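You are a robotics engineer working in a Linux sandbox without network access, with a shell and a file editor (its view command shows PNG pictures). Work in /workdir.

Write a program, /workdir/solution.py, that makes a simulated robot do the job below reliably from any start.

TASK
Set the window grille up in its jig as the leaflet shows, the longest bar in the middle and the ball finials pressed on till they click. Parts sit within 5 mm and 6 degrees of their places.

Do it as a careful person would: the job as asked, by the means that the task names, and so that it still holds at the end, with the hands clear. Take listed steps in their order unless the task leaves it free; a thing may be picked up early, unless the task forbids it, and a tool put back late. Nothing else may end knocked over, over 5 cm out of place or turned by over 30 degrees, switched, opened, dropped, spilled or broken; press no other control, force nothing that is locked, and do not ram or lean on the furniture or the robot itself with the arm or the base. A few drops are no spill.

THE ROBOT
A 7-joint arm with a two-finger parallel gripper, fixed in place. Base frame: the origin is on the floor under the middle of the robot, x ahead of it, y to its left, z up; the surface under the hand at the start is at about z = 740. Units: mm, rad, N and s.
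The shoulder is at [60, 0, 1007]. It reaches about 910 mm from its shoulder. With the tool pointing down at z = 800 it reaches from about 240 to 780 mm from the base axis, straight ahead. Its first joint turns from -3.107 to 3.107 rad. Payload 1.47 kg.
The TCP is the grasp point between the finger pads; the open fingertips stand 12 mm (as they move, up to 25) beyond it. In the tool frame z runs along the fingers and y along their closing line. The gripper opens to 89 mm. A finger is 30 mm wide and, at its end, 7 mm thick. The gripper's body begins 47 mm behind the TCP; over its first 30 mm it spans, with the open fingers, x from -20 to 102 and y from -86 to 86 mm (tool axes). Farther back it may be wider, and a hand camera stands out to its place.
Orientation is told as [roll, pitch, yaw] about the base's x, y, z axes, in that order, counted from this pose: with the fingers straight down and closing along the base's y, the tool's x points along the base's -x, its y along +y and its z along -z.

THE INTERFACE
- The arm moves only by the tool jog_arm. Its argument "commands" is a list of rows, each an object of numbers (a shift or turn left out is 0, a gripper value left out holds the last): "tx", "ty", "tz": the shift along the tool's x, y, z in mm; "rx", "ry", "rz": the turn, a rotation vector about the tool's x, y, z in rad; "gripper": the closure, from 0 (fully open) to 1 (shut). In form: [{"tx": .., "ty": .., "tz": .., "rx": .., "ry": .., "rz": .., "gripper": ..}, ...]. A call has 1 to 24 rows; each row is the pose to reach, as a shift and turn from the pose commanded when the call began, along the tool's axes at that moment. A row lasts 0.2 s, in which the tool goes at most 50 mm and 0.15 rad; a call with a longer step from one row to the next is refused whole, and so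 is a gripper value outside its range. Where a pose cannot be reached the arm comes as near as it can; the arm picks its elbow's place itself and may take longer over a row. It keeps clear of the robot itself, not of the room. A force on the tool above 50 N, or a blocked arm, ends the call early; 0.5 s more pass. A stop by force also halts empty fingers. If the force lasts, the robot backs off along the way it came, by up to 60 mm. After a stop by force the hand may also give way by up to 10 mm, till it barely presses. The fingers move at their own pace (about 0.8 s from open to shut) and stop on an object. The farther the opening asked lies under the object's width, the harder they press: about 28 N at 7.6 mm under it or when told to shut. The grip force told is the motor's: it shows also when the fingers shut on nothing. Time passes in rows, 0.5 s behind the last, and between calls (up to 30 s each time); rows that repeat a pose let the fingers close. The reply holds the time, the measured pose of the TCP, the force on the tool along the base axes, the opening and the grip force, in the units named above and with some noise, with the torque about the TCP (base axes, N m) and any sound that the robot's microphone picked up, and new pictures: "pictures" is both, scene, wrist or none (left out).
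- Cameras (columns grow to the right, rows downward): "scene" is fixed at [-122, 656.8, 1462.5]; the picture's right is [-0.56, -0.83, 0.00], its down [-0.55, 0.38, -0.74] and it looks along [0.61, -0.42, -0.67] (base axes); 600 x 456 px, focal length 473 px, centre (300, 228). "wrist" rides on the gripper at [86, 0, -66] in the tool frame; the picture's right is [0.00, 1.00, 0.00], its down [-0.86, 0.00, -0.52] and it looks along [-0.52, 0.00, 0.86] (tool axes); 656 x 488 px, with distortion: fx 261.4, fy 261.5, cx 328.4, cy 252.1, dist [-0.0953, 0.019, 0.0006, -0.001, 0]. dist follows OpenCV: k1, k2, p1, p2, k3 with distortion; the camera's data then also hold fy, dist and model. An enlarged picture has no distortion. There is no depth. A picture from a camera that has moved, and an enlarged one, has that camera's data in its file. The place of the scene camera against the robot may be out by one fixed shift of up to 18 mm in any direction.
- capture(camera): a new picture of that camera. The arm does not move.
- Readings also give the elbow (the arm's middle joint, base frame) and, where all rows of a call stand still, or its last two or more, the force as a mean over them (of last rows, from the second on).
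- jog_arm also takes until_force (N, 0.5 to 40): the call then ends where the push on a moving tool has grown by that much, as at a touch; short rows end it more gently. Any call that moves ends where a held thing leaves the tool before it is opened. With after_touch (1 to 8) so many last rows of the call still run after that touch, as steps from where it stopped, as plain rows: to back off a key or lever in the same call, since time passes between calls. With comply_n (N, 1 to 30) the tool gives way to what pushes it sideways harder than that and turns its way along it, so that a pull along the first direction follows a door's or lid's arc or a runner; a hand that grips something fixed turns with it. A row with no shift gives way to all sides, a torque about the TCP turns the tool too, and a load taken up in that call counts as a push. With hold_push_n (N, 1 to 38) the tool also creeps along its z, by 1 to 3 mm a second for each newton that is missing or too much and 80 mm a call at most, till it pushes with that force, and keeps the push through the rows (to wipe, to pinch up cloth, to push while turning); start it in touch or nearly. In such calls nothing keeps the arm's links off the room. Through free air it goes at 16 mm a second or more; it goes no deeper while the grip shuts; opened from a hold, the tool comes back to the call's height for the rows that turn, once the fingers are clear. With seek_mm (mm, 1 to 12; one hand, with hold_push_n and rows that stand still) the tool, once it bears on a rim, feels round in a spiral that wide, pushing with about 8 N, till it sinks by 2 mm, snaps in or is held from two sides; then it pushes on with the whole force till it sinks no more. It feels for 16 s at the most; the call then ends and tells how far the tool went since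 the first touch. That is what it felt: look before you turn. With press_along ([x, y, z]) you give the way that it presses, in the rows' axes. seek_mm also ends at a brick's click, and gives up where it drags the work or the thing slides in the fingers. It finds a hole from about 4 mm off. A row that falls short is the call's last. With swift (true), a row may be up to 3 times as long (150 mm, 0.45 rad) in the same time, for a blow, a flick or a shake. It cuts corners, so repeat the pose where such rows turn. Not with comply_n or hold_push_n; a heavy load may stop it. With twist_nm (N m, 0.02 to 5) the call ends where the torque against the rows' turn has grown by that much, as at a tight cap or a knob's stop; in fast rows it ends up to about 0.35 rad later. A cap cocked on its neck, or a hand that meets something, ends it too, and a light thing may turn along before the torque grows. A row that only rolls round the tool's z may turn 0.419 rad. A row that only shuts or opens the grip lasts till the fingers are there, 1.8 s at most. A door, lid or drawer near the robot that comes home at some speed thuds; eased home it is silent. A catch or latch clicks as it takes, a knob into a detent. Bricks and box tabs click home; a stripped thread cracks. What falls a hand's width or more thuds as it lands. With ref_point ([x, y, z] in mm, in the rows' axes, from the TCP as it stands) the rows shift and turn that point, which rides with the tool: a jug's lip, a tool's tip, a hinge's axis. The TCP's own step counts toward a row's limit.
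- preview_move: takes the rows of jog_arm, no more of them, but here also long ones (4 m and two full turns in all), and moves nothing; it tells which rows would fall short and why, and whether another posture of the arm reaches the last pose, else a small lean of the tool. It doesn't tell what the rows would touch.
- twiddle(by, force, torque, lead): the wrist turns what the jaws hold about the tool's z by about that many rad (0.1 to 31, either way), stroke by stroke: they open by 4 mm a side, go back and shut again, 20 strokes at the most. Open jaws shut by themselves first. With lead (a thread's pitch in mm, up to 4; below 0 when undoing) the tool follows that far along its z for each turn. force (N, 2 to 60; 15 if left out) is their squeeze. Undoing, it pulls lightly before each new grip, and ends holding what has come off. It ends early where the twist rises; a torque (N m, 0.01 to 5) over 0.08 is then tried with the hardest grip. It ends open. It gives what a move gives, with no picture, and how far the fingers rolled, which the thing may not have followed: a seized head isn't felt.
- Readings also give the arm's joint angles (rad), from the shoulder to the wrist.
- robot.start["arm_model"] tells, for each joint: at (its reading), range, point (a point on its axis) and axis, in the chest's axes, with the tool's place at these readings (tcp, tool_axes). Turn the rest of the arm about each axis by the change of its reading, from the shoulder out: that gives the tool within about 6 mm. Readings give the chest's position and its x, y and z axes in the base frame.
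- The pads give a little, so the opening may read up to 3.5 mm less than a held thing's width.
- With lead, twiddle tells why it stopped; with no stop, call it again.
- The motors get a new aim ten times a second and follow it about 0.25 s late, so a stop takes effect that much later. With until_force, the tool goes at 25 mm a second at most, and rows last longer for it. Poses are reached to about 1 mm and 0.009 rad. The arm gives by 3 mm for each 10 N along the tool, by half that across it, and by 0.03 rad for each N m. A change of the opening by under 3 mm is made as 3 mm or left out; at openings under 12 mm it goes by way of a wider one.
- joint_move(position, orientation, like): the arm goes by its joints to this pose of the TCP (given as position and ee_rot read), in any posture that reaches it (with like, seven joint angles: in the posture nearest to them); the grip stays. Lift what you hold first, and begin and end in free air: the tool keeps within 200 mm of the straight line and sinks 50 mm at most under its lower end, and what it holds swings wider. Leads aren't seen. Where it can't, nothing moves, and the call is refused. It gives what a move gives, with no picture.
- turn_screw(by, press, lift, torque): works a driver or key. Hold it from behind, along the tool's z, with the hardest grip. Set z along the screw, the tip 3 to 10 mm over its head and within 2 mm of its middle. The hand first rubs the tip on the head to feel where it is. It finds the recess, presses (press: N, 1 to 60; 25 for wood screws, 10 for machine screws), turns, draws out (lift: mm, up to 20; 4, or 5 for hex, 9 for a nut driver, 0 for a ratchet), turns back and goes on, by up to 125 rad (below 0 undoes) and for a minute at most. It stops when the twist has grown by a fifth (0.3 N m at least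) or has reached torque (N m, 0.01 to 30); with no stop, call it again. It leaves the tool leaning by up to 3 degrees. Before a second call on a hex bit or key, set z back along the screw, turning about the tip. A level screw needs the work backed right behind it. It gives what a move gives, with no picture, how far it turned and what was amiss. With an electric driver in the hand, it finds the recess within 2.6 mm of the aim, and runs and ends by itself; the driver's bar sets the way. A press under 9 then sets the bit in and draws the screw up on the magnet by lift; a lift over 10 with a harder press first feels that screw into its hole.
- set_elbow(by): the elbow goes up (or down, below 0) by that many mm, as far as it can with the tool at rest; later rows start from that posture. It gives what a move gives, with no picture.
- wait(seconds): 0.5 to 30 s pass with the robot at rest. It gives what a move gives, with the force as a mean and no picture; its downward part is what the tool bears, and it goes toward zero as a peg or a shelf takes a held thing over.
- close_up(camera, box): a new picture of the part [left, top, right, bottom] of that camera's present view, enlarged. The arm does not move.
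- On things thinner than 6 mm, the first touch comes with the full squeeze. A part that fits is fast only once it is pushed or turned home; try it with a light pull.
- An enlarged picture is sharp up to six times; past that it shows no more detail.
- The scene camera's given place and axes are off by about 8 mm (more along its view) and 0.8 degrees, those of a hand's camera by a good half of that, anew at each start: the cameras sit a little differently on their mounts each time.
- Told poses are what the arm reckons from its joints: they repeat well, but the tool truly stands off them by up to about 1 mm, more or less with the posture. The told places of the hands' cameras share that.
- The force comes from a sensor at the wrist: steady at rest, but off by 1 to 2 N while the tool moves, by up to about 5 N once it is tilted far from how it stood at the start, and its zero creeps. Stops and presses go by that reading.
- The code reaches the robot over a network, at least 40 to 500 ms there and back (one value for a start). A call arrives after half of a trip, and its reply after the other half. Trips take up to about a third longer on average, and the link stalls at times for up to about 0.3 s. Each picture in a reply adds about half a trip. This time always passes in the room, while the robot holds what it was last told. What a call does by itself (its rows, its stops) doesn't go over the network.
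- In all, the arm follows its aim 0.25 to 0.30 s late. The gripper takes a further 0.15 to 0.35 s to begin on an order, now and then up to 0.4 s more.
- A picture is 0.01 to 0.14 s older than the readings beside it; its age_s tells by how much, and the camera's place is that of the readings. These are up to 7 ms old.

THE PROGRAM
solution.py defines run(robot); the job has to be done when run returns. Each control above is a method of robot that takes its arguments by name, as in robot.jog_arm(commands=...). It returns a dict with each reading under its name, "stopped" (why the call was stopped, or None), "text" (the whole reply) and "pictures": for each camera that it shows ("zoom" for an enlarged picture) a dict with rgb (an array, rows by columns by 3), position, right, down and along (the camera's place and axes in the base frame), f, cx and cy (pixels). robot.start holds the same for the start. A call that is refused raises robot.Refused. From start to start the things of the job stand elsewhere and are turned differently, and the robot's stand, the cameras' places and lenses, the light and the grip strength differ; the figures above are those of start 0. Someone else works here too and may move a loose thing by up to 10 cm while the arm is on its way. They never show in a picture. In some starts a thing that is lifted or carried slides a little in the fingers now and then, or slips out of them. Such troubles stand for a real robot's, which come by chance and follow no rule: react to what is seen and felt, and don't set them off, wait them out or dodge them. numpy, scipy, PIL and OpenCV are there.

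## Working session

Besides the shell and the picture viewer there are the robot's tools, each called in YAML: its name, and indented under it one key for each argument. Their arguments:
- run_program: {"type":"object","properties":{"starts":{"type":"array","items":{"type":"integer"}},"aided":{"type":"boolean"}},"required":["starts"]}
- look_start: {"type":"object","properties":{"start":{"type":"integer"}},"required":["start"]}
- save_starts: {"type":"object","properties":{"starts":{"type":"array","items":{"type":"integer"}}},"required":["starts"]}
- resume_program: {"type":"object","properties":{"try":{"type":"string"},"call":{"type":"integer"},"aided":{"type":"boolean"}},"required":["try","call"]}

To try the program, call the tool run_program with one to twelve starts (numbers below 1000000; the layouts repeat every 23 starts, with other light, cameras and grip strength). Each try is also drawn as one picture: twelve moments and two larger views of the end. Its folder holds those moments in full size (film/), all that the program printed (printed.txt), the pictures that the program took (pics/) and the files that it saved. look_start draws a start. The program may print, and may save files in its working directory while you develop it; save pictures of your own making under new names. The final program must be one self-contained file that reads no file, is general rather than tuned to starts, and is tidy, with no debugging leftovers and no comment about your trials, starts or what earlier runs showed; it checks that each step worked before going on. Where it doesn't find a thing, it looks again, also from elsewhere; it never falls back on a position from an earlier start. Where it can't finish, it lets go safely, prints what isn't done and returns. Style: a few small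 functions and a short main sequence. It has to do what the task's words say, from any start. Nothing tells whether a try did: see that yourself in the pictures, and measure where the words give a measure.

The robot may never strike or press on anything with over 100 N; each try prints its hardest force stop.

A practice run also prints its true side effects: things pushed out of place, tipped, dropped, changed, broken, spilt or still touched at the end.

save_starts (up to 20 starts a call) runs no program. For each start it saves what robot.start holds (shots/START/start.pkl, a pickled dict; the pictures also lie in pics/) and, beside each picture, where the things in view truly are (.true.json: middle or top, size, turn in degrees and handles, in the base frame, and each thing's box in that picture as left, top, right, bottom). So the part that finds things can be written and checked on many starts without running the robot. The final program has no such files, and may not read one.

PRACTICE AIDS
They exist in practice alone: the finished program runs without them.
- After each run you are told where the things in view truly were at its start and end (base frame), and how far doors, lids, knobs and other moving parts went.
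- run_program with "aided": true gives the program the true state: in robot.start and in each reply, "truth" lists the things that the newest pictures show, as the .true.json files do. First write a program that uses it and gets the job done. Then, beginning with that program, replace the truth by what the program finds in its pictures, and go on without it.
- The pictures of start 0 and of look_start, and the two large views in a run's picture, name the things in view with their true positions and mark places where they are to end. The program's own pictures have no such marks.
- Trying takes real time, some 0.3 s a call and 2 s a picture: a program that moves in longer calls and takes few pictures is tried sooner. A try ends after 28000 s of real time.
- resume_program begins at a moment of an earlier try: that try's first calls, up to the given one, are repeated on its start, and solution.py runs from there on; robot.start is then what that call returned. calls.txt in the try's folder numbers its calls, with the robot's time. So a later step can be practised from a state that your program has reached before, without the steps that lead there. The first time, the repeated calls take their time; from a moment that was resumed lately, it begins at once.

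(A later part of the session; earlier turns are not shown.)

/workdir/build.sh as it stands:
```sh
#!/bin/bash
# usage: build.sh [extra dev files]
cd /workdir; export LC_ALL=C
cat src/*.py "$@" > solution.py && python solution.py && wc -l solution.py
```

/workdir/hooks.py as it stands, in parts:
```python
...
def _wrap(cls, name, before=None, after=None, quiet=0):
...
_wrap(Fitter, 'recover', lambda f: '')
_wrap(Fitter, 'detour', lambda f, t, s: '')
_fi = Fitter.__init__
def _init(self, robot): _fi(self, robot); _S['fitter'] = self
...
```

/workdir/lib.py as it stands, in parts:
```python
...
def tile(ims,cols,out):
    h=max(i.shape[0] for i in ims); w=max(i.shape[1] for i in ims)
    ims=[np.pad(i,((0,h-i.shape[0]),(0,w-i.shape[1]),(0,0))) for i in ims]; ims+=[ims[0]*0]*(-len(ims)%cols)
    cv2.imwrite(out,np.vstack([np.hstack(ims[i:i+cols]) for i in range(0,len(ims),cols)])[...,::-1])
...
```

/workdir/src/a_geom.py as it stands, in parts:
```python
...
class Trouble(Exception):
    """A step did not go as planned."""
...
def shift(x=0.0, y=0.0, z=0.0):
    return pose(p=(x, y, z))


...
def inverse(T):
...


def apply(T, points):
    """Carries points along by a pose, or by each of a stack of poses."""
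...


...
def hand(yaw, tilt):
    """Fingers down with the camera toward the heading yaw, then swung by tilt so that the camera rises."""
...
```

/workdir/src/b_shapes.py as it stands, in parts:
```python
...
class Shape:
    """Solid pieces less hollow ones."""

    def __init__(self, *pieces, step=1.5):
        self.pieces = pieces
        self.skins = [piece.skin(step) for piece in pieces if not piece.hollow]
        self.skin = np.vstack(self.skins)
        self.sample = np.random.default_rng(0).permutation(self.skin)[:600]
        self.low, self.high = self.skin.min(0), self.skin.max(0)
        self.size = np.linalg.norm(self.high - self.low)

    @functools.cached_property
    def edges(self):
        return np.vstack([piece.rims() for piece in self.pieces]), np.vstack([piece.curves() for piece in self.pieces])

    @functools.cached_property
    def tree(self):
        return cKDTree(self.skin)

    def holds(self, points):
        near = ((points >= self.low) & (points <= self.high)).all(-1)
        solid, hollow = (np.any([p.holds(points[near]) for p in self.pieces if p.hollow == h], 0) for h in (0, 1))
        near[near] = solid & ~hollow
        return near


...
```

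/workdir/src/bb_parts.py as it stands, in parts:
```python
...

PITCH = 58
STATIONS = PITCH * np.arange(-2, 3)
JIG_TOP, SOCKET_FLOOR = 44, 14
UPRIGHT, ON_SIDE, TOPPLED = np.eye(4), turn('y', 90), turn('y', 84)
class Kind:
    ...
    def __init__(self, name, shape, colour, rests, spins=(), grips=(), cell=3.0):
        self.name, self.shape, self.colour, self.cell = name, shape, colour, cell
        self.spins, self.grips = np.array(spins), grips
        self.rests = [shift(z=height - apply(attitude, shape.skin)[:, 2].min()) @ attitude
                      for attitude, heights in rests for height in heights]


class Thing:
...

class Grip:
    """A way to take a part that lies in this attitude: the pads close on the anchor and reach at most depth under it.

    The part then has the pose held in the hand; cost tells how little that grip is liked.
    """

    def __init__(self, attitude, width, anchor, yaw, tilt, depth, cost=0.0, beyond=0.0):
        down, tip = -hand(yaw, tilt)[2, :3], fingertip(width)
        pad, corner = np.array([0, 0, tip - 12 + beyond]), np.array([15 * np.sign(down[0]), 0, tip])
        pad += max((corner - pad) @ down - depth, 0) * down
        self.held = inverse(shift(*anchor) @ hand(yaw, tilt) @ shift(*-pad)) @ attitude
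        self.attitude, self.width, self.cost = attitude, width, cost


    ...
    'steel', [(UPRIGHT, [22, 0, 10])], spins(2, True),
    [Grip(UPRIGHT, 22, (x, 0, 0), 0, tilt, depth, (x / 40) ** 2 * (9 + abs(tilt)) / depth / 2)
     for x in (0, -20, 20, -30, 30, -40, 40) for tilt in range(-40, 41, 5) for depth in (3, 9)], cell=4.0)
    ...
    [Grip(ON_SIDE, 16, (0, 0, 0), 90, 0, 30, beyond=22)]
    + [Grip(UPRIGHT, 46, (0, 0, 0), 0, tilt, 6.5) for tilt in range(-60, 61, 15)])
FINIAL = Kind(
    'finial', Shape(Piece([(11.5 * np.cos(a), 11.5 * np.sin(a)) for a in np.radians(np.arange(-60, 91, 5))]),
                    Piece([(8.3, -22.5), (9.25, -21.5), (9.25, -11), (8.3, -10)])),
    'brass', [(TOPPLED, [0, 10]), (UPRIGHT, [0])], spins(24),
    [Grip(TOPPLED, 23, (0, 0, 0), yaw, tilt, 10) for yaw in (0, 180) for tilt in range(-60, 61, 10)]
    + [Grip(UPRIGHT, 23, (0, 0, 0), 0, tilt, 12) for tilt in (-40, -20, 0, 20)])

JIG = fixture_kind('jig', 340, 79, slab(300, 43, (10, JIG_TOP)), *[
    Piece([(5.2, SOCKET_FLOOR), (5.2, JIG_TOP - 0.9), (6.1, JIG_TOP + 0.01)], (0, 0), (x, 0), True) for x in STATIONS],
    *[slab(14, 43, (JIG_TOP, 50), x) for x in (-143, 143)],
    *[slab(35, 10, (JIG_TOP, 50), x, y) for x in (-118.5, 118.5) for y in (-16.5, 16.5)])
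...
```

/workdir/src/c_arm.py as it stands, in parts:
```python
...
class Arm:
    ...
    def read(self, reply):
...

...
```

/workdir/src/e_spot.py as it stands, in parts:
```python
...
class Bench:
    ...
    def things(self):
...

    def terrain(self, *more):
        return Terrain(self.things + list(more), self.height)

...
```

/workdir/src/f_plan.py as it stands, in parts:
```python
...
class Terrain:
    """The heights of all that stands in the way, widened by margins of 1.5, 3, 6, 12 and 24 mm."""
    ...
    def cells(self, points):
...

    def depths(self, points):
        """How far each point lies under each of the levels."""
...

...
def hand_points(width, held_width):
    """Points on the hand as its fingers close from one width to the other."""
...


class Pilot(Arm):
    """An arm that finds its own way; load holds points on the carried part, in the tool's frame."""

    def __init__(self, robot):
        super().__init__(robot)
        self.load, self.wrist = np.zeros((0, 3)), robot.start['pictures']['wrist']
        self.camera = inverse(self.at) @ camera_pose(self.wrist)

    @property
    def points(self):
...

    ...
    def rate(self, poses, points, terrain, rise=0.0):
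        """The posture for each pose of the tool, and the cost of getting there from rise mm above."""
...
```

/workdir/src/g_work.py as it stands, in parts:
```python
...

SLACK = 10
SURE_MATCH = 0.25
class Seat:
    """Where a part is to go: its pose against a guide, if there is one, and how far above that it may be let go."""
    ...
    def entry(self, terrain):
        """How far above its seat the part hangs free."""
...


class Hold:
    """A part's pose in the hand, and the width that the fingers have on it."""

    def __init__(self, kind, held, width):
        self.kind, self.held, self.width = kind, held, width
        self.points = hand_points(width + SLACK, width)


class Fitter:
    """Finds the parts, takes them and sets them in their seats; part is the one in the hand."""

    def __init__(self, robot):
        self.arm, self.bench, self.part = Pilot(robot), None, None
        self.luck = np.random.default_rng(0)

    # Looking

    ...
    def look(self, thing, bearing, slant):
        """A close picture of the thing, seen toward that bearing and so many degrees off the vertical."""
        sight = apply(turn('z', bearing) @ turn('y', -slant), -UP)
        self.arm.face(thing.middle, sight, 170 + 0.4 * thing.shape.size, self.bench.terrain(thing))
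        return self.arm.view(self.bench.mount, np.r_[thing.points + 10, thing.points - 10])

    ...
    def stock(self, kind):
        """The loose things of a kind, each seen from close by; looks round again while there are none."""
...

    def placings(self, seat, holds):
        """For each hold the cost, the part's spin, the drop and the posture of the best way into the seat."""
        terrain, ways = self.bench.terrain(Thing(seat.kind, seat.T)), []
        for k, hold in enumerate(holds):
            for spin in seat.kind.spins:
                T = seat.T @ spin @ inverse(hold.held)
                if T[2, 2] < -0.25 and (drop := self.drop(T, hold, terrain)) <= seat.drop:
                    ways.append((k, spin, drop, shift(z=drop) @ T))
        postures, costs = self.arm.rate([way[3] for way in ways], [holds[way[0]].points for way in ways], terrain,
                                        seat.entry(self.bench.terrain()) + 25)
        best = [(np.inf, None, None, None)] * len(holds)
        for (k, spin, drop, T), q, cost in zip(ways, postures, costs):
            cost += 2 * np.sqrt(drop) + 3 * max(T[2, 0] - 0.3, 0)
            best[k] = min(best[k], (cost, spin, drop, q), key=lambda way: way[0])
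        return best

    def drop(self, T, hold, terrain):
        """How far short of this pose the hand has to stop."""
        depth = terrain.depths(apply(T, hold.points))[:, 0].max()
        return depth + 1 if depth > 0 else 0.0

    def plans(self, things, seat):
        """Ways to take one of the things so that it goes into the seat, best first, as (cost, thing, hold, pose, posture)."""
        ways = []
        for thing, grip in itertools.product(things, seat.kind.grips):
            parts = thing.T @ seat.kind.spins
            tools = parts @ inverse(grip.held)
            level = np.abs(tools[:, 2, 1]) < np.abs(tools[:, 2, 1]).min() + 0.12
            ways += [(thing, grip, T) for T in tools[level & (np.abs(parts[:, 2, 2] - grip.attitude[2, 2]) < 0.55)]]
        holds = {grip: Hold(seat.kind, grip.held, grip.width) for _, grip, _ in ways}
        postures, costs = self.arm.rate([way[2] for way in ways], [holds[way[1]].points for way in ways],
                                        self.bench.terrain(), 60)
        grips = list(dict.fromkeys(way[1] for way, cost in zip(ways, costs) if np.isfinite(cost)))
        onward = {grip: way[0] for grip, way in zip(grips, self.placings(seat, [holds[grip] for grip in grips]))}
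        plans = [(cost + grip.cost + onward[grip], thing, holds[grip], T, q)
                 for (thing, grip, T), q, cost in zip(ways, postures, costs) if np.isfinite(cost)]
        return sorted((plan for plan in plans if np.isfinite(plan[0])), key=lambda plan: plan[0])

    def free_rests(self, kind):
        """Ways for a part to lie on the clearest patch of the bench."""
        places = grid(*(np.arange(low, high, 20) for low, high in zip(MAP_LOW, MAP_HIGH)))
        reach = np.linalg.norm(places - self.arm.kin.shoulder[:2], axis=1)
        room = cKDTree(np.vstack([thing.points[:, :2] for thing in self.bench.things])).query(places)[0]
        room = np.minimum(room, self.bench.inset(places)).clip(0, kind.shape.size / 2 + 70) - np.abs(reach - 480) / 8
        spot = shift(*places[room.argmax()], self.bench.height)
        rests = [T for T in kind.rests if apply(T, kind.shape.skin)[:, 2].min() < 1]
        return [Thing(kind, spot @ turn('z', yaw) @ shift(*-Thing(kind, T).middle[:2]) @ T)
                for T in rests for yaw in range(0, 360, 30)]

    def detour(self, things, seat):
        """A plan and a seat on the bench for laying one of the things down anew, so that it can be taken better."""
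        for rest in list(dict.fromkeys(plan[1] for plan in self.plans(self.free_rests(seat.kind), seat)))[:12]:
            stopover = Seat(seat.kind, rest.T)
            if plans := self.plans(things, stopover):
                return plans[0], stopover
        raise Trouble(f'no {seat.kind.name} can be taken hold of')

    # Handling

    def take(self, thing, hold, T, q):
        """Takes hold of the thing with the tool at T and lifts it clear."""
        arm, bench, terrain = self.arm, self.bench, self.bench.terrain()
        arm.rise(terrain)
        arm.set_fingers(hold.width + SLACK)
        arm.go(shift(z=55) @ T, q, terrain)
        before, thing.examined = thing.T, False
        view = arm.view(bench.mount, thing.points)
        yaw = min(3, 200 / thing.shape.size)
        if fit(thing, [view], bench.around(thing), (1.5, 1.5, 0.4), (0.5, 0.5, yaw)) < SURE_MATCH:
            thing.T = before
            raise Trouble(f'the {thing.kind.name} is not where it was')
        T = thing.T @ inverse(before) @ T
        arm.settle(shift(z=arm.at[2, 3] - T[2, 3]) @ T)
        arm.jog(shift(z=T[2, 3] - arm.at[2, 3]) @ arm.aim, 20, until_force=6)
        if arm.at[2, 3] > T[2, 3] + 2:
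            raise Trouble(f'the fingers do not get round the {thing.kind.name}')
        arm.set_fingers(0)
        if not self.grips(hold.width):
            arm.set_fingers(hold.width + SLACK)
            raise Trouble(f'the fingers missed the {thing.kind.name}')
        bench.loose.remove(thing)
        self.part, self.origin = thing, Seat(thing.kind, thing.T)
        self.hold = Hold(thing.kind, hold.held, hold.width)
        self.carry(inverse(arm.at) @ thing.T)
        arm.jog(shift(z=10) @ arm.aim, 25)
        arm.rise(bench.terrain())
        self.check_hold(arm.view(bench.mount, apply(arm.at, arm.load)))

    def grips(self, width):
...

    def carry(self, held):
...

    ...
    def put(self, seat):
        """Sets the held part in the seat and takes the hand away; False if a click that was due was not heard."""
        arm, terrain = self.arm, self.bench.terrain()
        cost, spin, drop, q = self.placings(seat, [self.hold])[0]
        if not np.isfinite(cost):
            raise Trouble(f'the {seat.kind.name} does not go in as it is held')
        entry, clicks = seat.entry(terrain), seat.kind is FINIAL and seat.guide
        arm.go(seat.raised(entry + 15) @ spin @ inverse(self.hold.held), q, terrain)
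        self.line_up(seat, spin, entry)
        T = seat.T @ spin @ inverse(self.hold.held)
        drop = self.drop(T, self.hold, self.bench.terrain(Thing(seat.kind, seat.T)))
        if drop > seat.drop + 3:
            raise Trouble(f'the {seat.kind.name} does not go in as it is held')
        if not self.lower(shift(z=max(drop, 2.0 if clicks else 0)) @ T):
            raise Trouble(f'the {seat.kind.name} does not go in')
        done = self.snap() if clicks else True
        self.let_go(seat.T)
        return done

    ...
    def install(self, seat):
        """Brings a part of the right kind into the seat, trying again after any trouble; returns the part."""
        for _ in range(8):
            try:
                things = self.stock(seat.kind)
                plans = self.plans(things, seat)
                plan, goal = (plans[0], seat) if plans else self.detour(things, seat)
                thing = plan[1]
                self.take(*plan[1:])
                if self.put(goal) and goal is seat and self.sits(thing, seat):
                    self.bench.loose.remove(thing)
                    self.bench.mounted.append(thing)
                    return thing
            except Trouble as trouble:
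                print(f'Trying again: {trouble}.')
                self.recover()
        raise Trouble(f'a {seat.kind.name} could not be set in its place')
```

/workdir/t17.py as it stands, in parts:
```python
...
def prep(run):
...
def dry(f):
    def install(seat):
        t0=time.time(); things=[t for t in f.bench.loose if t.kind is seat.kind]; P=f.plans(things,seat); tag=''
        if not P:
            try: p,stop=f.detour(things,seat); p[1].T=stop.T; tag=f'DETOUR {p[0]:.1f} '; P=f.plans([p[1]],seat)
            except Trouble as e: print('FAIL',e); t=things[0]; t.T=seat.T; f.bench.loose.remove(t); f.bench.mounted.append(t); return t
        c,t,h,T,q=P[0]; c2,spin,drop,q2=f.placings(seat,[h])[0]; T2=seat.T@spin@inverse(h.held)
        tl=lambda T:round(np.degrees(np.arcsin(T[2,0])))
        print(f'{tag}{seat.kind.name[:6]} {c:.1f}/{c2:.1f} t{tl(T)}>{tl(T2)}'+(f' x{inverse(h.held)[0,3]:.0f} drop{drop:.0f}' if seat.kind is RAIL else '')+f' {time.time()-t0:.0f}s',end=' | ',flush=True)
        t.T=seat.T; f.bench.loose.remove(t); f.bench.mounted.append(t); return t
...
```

```bash
cd /workdir && export OMP_NUM_THREADS=1 && python - <<'E'
p='src/g_work.py'; s=open(p).read()
a=s.index('        ways = []\n        for thing, grip in'); b=s.index('        grips = list(dict.fromkeys')
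s=s[:a]+'''        terrain, ways = self.bench.terrain(), []
        holds = {grip: Hold(seat.kind, grip.held, grip.width) for grip in seat.kind.grips}
        for thing, grip in itertools.product(things, seat.kind.grips):
            parts = thing.T @ seat.kind.spins
            tools = parts @ inverse(grip.held)
            level = np.abs(tools[:, 2, 1]) < np.abs(tools[:, 2, 1]).min() + 0.12
            for T in tools[level & (np.abs(parts[:, 2, 2] - grip.attitude[2, 2]) < 0.55) & (tools[:, 2, 2] < -0.25)]:
                if (drop := self.drop(T, holds[grip], terrain)) < 3:
                    ways.append((thing, grip, shift(z=drop) @ T))
        postures, costs = self.arm.rate([way[2] for way in ways], [holds[way[1]].points for way in ways], terrain, 60)
'''+s[b:]
s=s.replace("return depth + 1 if depth > 0 else 0.0","return depth + min(0.2 + depth / 10, 1.5) if depth > 0 else 0.0")
open(p,'w').write(s)
p='src/bb_parts.py'; s=open(p).read()
s=s.replace("(x / 40) ** 2 * (9 + abs(tilt)) / depth / 2)","((x / 40) ** 2 + abs(tilt) / 80) * (9 + abs(tilt)) / depth / 2)")
open(p,'w').write(s)
E
python t17.py 014_start0 > v/o1.txt 2>&1 & python t17.py 014_start6; wait; cat v/o1.txt
```

```text
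014_start6
rail 4.8/2.8 t-10>-10 x2 drop0 4s | short  4.6/2.3 t10>10 1s | short  4.4/2.1 t10>10 1s | medium 4.4/2.1 t-10>-10 1s | medium 4.7/2.4 t10>10 1s | long b 4.6/2.4 t0>0 1s | sleeve 3.9/2.1 t-38>-38 2s | sleeve 4.3/2.5 t-38>-38 1s | sleeve 3.9/2.0 t-38>-38 1s | rail 16.4/13.8 t0>0 x30 drop38 3s | ring 4.0/2.1 t-5>-5 2s | ring 4.6/2.4 t-25>-5 1s | ring 5.2/2.5 t-25>-5 1s | DETOUR 6.8 ring 4.8/2.3 t-10>-5 16s | rail 4.6/2.2 t-10>-10 x22 drop0 2s | finial 3.7/1.8 t50>-34 1s | finial 4.8/1.9 t40>-44 1s | finial 7.1/4.3 t-20>64 1s | FAIL no finial can be taken hold of
FAIL no finial can be taken hold of

014_start0
rail 4.9/2.9 t10>10 x-2 drop0 4s | short  4.6/2.3 t-10>-10 1s | short  4.4/2.1 t1>0 1s | medium 4.5/2.2 t10>10 1s | medium 4.7/2.3 t10>10 1s | long b 4.5/2.2 t10>10 1s | sleeve 4.0/2.1 t-38>-38 2s | sleeve 4.3/2.4 t-38>-38 2s | sleeve 4.1/2.1 t-38>-38 1s | rail 17.4/14.6 t10>10 x-32 drop46 3s | ring 4.2/2.2 t-10>-5 1s | ring 4.5/2.5 t0>-5 1s | ring 4.6/2.5 t0>-5 1s | ring 4.3/2.2 t15>-5 1s | rail 6.9/2.2 t-25>-25 x35 drop0 2s | finial 4.2/1.8 t50>-34 1s | finial 4.4/2.2 t30>-54 1s | finial 4.6/1.9 t50>-34 1s | finial 5.0/2.4 t20>-64 1s | FAIL no finial can be taken hold of
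```

```bash
cd /workdir && export OMP_NUM_THREADS=1 && cat > t18.py <<'E'
exec(open('t17.py').read().split("if __name__")[0])
for run in ('014_start0','014_start6'):
    f=prep(run); B=f.bench; B.loose=[t for t in B.loose if t.kind is FINIAL]; jig=[t for t in B.fixtures if t.kind is JIG][0]
    ter=B.terrain()
    for t in B.loose:
        out=[]
        for g in FINIAL.grips[:13]:
            h=Hold(FINIAL,g.held,g.width); T=t.T@inverse(g.held); d=f.drop(T,h,ter); out.append(f'{d:.0f}')
        print(apply(inverse(jig.T),t.place),t.T[:3,2],out)
E
python t18.py
```

```text
[ 24.99 181.67  10.26] [0.35 0.93 0.11] ['44', '23', '1', '1', '1', '1', '1', '1', '1', '1', '1', '1', '1']
[-313.12  174.56   12.72] [0.99 0.05 0.1 ] ['53', '26', '1', '0', '0', '0', '0', '0', '0', '0', '0', '0', '0']
[-289.61   73.36   13.58] [ 0.16 -0.98  0.1 ] ['52', '31', '9', '7', '9', '9', '9', '6', '2', '0', '0', '0', '0']
[-434.13  112.41   10.32] [ 0.62 -0.77  0.1 ] ['44', '23', '1', '1', '1', '1', '1', '1', '1', '1', '1', '1', '1']
[-98.23 189.89  10.58] [ 0.86 -0.5   0.1 ] ['44', '27', '8', '0', '0', '0', '0', '0', '0', '0', '0', '0', '0']
[-56.57  77.68  10.79] [-0.89  0.44  0.11] ['43', '22', '0', '0', '0', '0', '0', '0', '0', '0', '0', '15', '34']
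[-182.77   79.96   10.3 ] [0.37 0.92 0.11] ['87', '67', '45', '24', '11', '11', '12', '12', '12', '12', '12', '12', '12']
[-283.12   77.23   10.56] [-0.55  0.83  0.11] ['54', '33', '12', '12', '12', '12', '12', '9', '7', '6', '8', '10', '10']
[-302.42  170.14   10.81] [0.32 0.94 0.1 ] ['61', '40', '13', '0', '1', '1', '2', '7', '2', '0', '0', '0', '0']
[-353.68  219.26   11.75] [-0.1   0.99  0.1 ] ['43', '22', '0', '0', '0', '0', '0', '0', '0', '0', '0', '0', '0']
```

```bash
cd /workdir && export OMP_NUM_THREADS=1 && python - <<'E'
p='src/bb_parts.py'; s=open(p).read()
s=s.replace('''    [Grip(TOPPLED, 23, (0, 0, 0), yaw, tilt, 10) for yaw in (0, 180) for tilt in range(-60, 61, 10)]
''','''    [Grip(TOPPLED, 23, (0, 0, 0), yaw + skew, tilt, 10, abs(skew) / 12) for yaw in (0, 180) for skew in (0, -20, 20)
     for tilt in (-50, -40, -30, -20, 0, 20, 30, 40, 50)]
    + [Grip(TOPPLED, 34, (-5.5, y, 0), yaw, tilt, 8, 1) for y in (-7, 0, 7) for yaw in (90, 270) for tilt in (-35, 0, 35)]
''')
s=s.replace('''    + [Grip(UPRIGHT, 46,''','''    + [Grip(ON_SIDE, 46, (0, 0, 0), 0, tilt, 8, 1) for tilt in (-35, 0, 35)]
    + [Grip(UPRIGHT, 46,''')
open(p,'w').write(s)
p='src/g_work.py'; s=open(p).read()
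s=s.replace("SLACK = 10","SLACK = 8")
open(p,'w').write(s)
E
python t17.py 014_start0 > v/o1.txt 2>&1 & python t17.py 014_start6 | cut -d'|' -f14-; wait; cut -d'|' -f15- v/o1.txt; ./build.sh hooks.py
```

```text
014_start6
 DETOUR 10.3 ring 9.9/4.9 t-10>-5 16s | rail 8.3/3.6 t-25>-25 x5 drop0 2s | finial 4.8/2.0 t50>-34 2s | finial 5.7/2.2 t40>-44 2s | finial 8.9/4.6 t-20>64 1s | FAIL no finial can be taken hold of
FAIL no finial can be taken hold of

014_start0
 rail 10.4/2.9 t-30>-30 x26 drop0 1s | finial 5.5/2.1 t50>-34 2s | finial 5.9/2.3 t40>-44 2s | finial 7.2/3.5 t30>-54 2s | finial 6.1/2.8 t20>-64 1s | FAIL no finial can be taken hold of

1389 solution.py
```

```bash
cd /workdir && export OMP_NUM_THREADS=1 && cat > t18.py <<'E'
exec(open('t17.py').read().split("if __name__")[0])
ims=[]
for run in ('014_start0','014_start6'):
    f=prep(run); B=f.bench; B.loose=[t for t in B.loose if t.kind is FINIAL]; jig=[t for t in B.fixtures if t.kind is JIG][0]
    ter=B.terrain()
    for t in B.loose:
        out=[]
        for g in FINIAL.grips[:72]:
            h=Hold(FINIAL,g.held,g.width); T=t.T@inverse(g.held); d=f.drop(T,h,ter); out.append(round(d))
        if sum(o<3 for o in out)<25:
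            print(apply(inverse(jig.T),t.place),t.T[:3,2],*[out[i:i+9] for i in range(0,72,9)])
            x,y=ter.cells(t.place); im=np.clip((ter.levels[x-50:x+50,y-50:y+50,0]-740)*8,0,255).astype('u1'); ims.append(cv2.resize(np.dstack([im]*3),None,fx=3,fy=3,interpolation=0))
tile(ims,4,'v/a.png')
E
python t18.py
```

```text
[-98.23 189.89  10.58] [ 0.86 -0.5   0.1 ] [27, 8, 0, 0, 0, 0, 0, 0, 0] [23, 3, 4, 7, 15, 13, 6, 3, 4] [40, 15, 4, 7, 15, 8, 9, 5, 1] [36, 10, 0, 0, 0, 0, 0, 0, 0] [45, 23, 6, 13, 15, 7, 4, 3, 2] [23, 5, 9, 8, 15, 7, 4, 3, 3] [0, 16, 5, 5, 16, 0, 11, 0, 10] [10, 0, 11, 5, 0, 13, 13, 0, 5]
[-182.77   79.96   10.3 ] [0.37 0.92 0.11] [67, 45, 24, 10, 12, 12, 12, 12, 12] [73, 47, 26, 7, 16, 14, 12, 12, 7] [45, 23, 12, 12, 15, 12, 12, 12, 12] [36, 12, 12, 12, 12, 10, 11, 12, 12] [29, 12, 12, 14, 16, 7, 6, 5, 9] [40, 14, 12, 12, 15, 12, 12, 12, 12] [2, 10, 7, 10, 10, 2, 12, 16, 12] [12, 16, 12, 10, 10, 6, 10, 10, 10]
[-283.12   77.23   10.56] [-0.55  0.83  0.11] [33, 11, 12, 12, 12, 7, 4, 5, 7] [31, 12, 12, 12, 15, 14, 11, 11, 10] [22, 3, 6, 12, 15, 11, 6, 2, 2] [34, 14, 4, 7, 12, 12, 12, 10, 7] [23, 11, 11, 14, 15, 12, 12, 12, 12] [33, 11, 6, 11, 15, 12, 6, 3, 1] [1, 0, 0, 0, 0, 1, 11, 10, 4] [4, 10, 11, 10, 13, 9, 9, 13, 10]
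```

View /workdir/v/a.png

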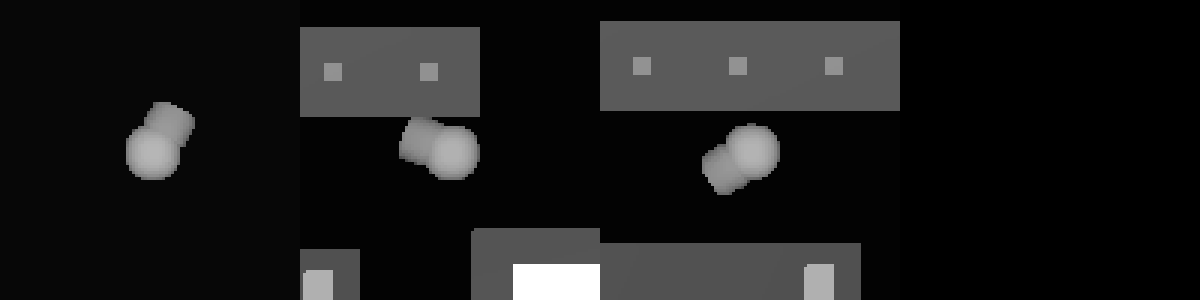

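```bash
cd /workdir && export OMP_NUM_THREADS=1 && python - <<'E'
p='src/g_work.py'; s=open(p).read()
a=s.index('    def placings('); b=s.index('    def free_rests')
s=s[:a]+'''    def placings(self, seat, holds, terrain):
        """For each hold the cost, the part's spin and the posture of the best way into the seat."""
        ways = [(k, spin, drop, shift(z=drop) @ T) for k, hold in enumerate(holds)
                for spin, T in zip(seat.kind.spins, seat.T @ seat.kind.spins @ inverse(hold.held))
                if T[2, 2] < -0.25 and (drop := hold.shortfall(T, terrain)) <= seat.drop]
        postures, costs = self.arm.rate([way[3] for way in ways], [holds[way[0]].points for way in ways], terrain,
                                        seat.entry(terrain) + 25)
        best = [(np.inf, None, None)] * len(holds)
        for (k, spin, drop, T), q, cost in zip(ways, postures, costs):
            cost += 2 * np.sqrt(drop) + 3 * max(T[2, 0] - 0.3, 0)
            best[k] = min(best[k], (cost, spin, q), key=lambda way: way[0])
        return best

    def takings(self, thing):
        """Ways to take hold of the thing, as (cost, thing, grip, the tool's pose, posture)."""
        terrain, ways, parts = self.bench.terrain(without=[thing]), [], thing.T @ thing.kind.spins
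        for grip in thing.kind.grips:
            tools = parts @ inverse(grip.held)
            level = np.abs(tools[:, 2, 1]) < np.abs(tools[:, 2, 1]).min() + 0.12
            for T in tools[level & (np.abs(parts[:, 2, 2] - grip.attitude[2, 2]) < 0.55) & (tools[:, 2, 2] < -0.25)]:
                if (drop := grip.shortfall(T, terrain)) < 3:
                    ways.append((grip, drop, shift(z=drop) @ T))
        postures, costs = self.arm.rate([way[2] for way in ways], [way[0].points for way in ways], terrain, 60)
        return [(cost + grip.cost + drop / 2, thing, grip, T, q)
                for (grip, drop, T), q, cost in zip(ways, postures, costs) if np.isfinite(cost)]

    def plans(self, takings, seat):
        """Those of the takings that bring the part into the seat, best first."""
        grips = list(dict.fromkeys(way[2] for way in takings))
        terrain = self.bench.terrain(without=[way[1] for way in takings])
        onward = {grip: way[0] for grip, way in zip(grips, self.placings(seat, grips, terrain))}
        plans = [(cost + onward[way[1]], *way) for cost, *way in takings if np.isfinite(onward[way[1]])]
        return sorted(plans, key=lambda plan: plan[0])

'''+s[b:]
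a=s.index('    def detour('); b=s.index('    # Handling')
s=s[:a]+'''    def choose(self, things, seat):
        """A way to take one of the things, and where to: the seat, or a stopover on the bench for a better grip."""
        takings = [way for thing in things for way in self.takings(thing)]
        if plans := self.plans(takings, seat):
            return plans[0][1:], seat
        later = self.plans([way for rest in self.free_rests(seat.kind) for way in self.takings(rest)], seat)
        for rest in dict.fromkeys(plan[1] for plan in later):
            if plans := self.plans(takings, stopover := Seat(seat.kind, rest.T)):
                return plans[0][1:], stopover
        raise Trouble(f'no {seat.kind.name} can be taken hold of')

'''+s[b:]
a=s.index('class Hold:'); b=s.index('class Fitter')
s=s[:a]+s[b:]
s=s.replace("SLACK = 8\n","")
s=s.replace("self.hold = Hold(thing.kind, hold.held, hold.width)\n        self.carry(","self.hold = Hold(hold.held, hold.width)\n        self.carry(")
s=s.replace("cost, spin, drop, q = self.placings(seat, [self.hold])[0]","cost, spin, q = self.placings(seat, [self.hold], terrain)[0]")
s=s.replace("drop = self.drop(T, self.hold, self.bench.terrain(Thing(seat.kind, seat.T)))","drop = self.hold.shortfall(T, terrain)")
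s=s.replace('''                things = self.stock(seat.kind)
                plans = self.plans(things, seat)
                plan, goal = (plans[0], seat) if plans else self.detour(things, seat)
                thing = plan[1]
                self.take(*plan[1:])
''','''                (thing, *way), goal = self.choose(self.stock(seat.kind), seat)
                self.take(thing, *way)
''')
s=s.replace("self.bench.terrain(thing))","self.bench.terrain(more=[thing]))")
open(p,'w').write(s)
p='src/e_spot.py'; s=open(p).read()
s=s.replace('''    def terrain(self, *more):
        return Terrain(self.things + list(more), self.height)''','''    def terrain(self, more=(), without=()):
        return Terrain([thing for thing in self.things + list(more) if thing not in without], self.height)''')
open(p,'w').write(s)
p='src/bb_parts.py'; s=open(p).read()
s=s.replace('''class Grip:
''','''class Hold:
    """A part's pose in the hand, and the width that the fingers have on it."""

    def __init__(self, held, width):
        self.held, self.width, self.points = held, width, hand_points(width + SLACK, width)

    def shortfall(self, T, terrain):
        """How far above this pose the hand has to stop."""
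        depth = terrain.depths(apply(T, self.points))[:, 0].max()
        return depth + min(0.2 + depth / 10, 1.5) if depth > 0 else 0.0


class Grip(Hold):
''')
s=s.replace('''    """A way to take a part that lies in this attitude: the pads close on the anchor and reach at most depth under it.

    The part then has the pose held in the hand; cost tells how little that grip is liked.
    """
''','''    """A way to take a part that lies in this attitude: the pads close on the anchor and reach at most depth under it."""
''')
s=s.replace('''        self.held = inverse(shift(*anchor) @ hand(yaw, tilt) @ shift(*-pad)) @ attitude
        self.attitude, self.width, self.cost = attitude, width, cost''','''        super().__init__(inverse(shift(*anchor) @ hand(yaw, tilt) @ shift(*-pad)) @ attitude, width)
        self.attitude, self.cost = attitude, cost''')
s=s.replace("PITCH = 58\n","PITCH, SLACK = 58, 9\n")
s=s.replace("self.spins, self.grips = np.array(spins), grips","self.spins = np.array(spins)\n        self.grips = [grip for grip in grips if not shape.holds(apply(inverse(grip.held), grip.points[grip.points[:, 2] < -30])).any()]")
s=s.replace("for y in (-7, 0, 7)","for y in (-9, 0, 9)").replace("Grip(UPRIGHT, 23, (0, 0, 0), 0, tilt, 12)","Grip(UPRIGHT, 23, (0, 0, 0), 0, tilt, 12, 4)")
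open(p,'w').write(s)
p='src/f_plan.py'; s=open(p).read()
a=s.index('@functools.cache\ndef hand_points'); b=s.index('class Pilot')
hp=s[a:b]; s=s[:a]+s[b:]; open(p,'w').write(s)
open('src/b_shapes.py','a').write('\n\n'+hp.rstrip()+'\n')
s=open('t17.py').read()
a=s.index("        t0=time.time(); things="); b=s.index("        tl=lambda")
s=s[:a]+'''        t0=time.time(); things=[t for t in f.bench.loose if t.kind is seat.kind]; tag=''
        try:
            (t,h,T,q),goal=f.choose(things,seat)
            if goal is not seat: t.T=goal.T; tag=f'DETOUR w{h.width} '; (t,h,T,q),goal=f.choose([t],seat); assert goal is seat
        except Trouble as e: print('FAIL',e); t=things[0]; t.T=seat.T; f.bench.loose.remove(t); f.bench.mounted.append(t); return t
        ter=f.bench.terrain(without=[t]); c2,spin,q2=f.placings(seat,[h],ter)[0]; T2=seat.T@spin@inverse(h.held); drop=h.shortfall(T2,ter); c=f.arm.rate([T],[h.points],ter,60)[1][0]+h.cost
'''+s[b:]
open('t17.py','w').write(s)
s=open('hooks.py').read()
s=s.replace("_wrap(Fitter, 'detour', lambda f, t, s: '')\n","")
open('hooks.py','w').write(s)
E
python t17.py 014_start0 > v/o1.txt 2>&1 & python t17.py 014_start6; wait; cat v/o1.txt; ./build.sh hooks.py
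```

```text
014_start6
rail 0.5/2.2 t-10>-10 x2 drop0 4s | short  0.1/0.0 t0>0 1s | short  0.1/0.0 t0>0 1s | medium 0.1/0.0 t0>0 1s | medium 0.1/0.0 t10>10 0s | long b 0.0/0.0 t0>0 1s | sleeve 0.2/1.2 t-38>-38 2s | sleeve 0.2/1.6 t-38>-38 1s | sleeve 0.4/1.1 t-38>-38 1s | rail 1.0/13.8 t0>0 x30 drop38 3s | ring 0.0/0.7 t-5>-5 2s | ring 0.1/1.4 t-20>-5 1s | ring 0.1/1.5 t-25>-5 1s | DETOUR w46 ring 0.0/0.8 t0>-5 18s | rail 0.7/1.0 t-10>-10 x22 drop0 2s | finial 0.5/0.4 t50>-34 3s | finial 2.0/0.5 t40>-44 2s | finial 2.9/0.8 t40>-40 2s | finial 3.9/0.6 t50>-31 1s | DETOUR w34 finial 0.4/0.5 t40>-44 12s | 
014_start0
rail 0.7/2.2 t10>10 x-2 drop0 3s | short  0.2/0.0 t0>0 1s | short  0.2/0.0 t11>10 1s | medium 0.2/0.0 t0>0 1s | medium 0.1/0.0 t10>10 1s | long b 0.0/0.0 t10>10 1s | sleeve 0.2/1.2 t-38>-38 2s | sleeve 0.3/1.5 t-38>-38 1s | sleeve 0.6/1.2 t-38>-38 1s | rail 1.0/14.6 t10>10 x-32 drop46 2s | ring 0.0/0.6 t0>0 2s | ring 0.0/1.3 t-10>-5 1s | ring 0.0/1.4 t10>-5 1s | ring 0.1/0.6 t-5>0 1s | rail 2.5/1.3 t-25>-25 x35 drop0 1s | finial 0.7/0.6 t40>-44 3s | finial 0.3/1.0 t20>-64 3s | finial 1.2/0.9 t20>-64 2s | finial 1.9/0.5 t50>-34 1s | DETOUR w23 finial 0.2/0.6 t40>-44 12s | 
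1384 solution.py
```

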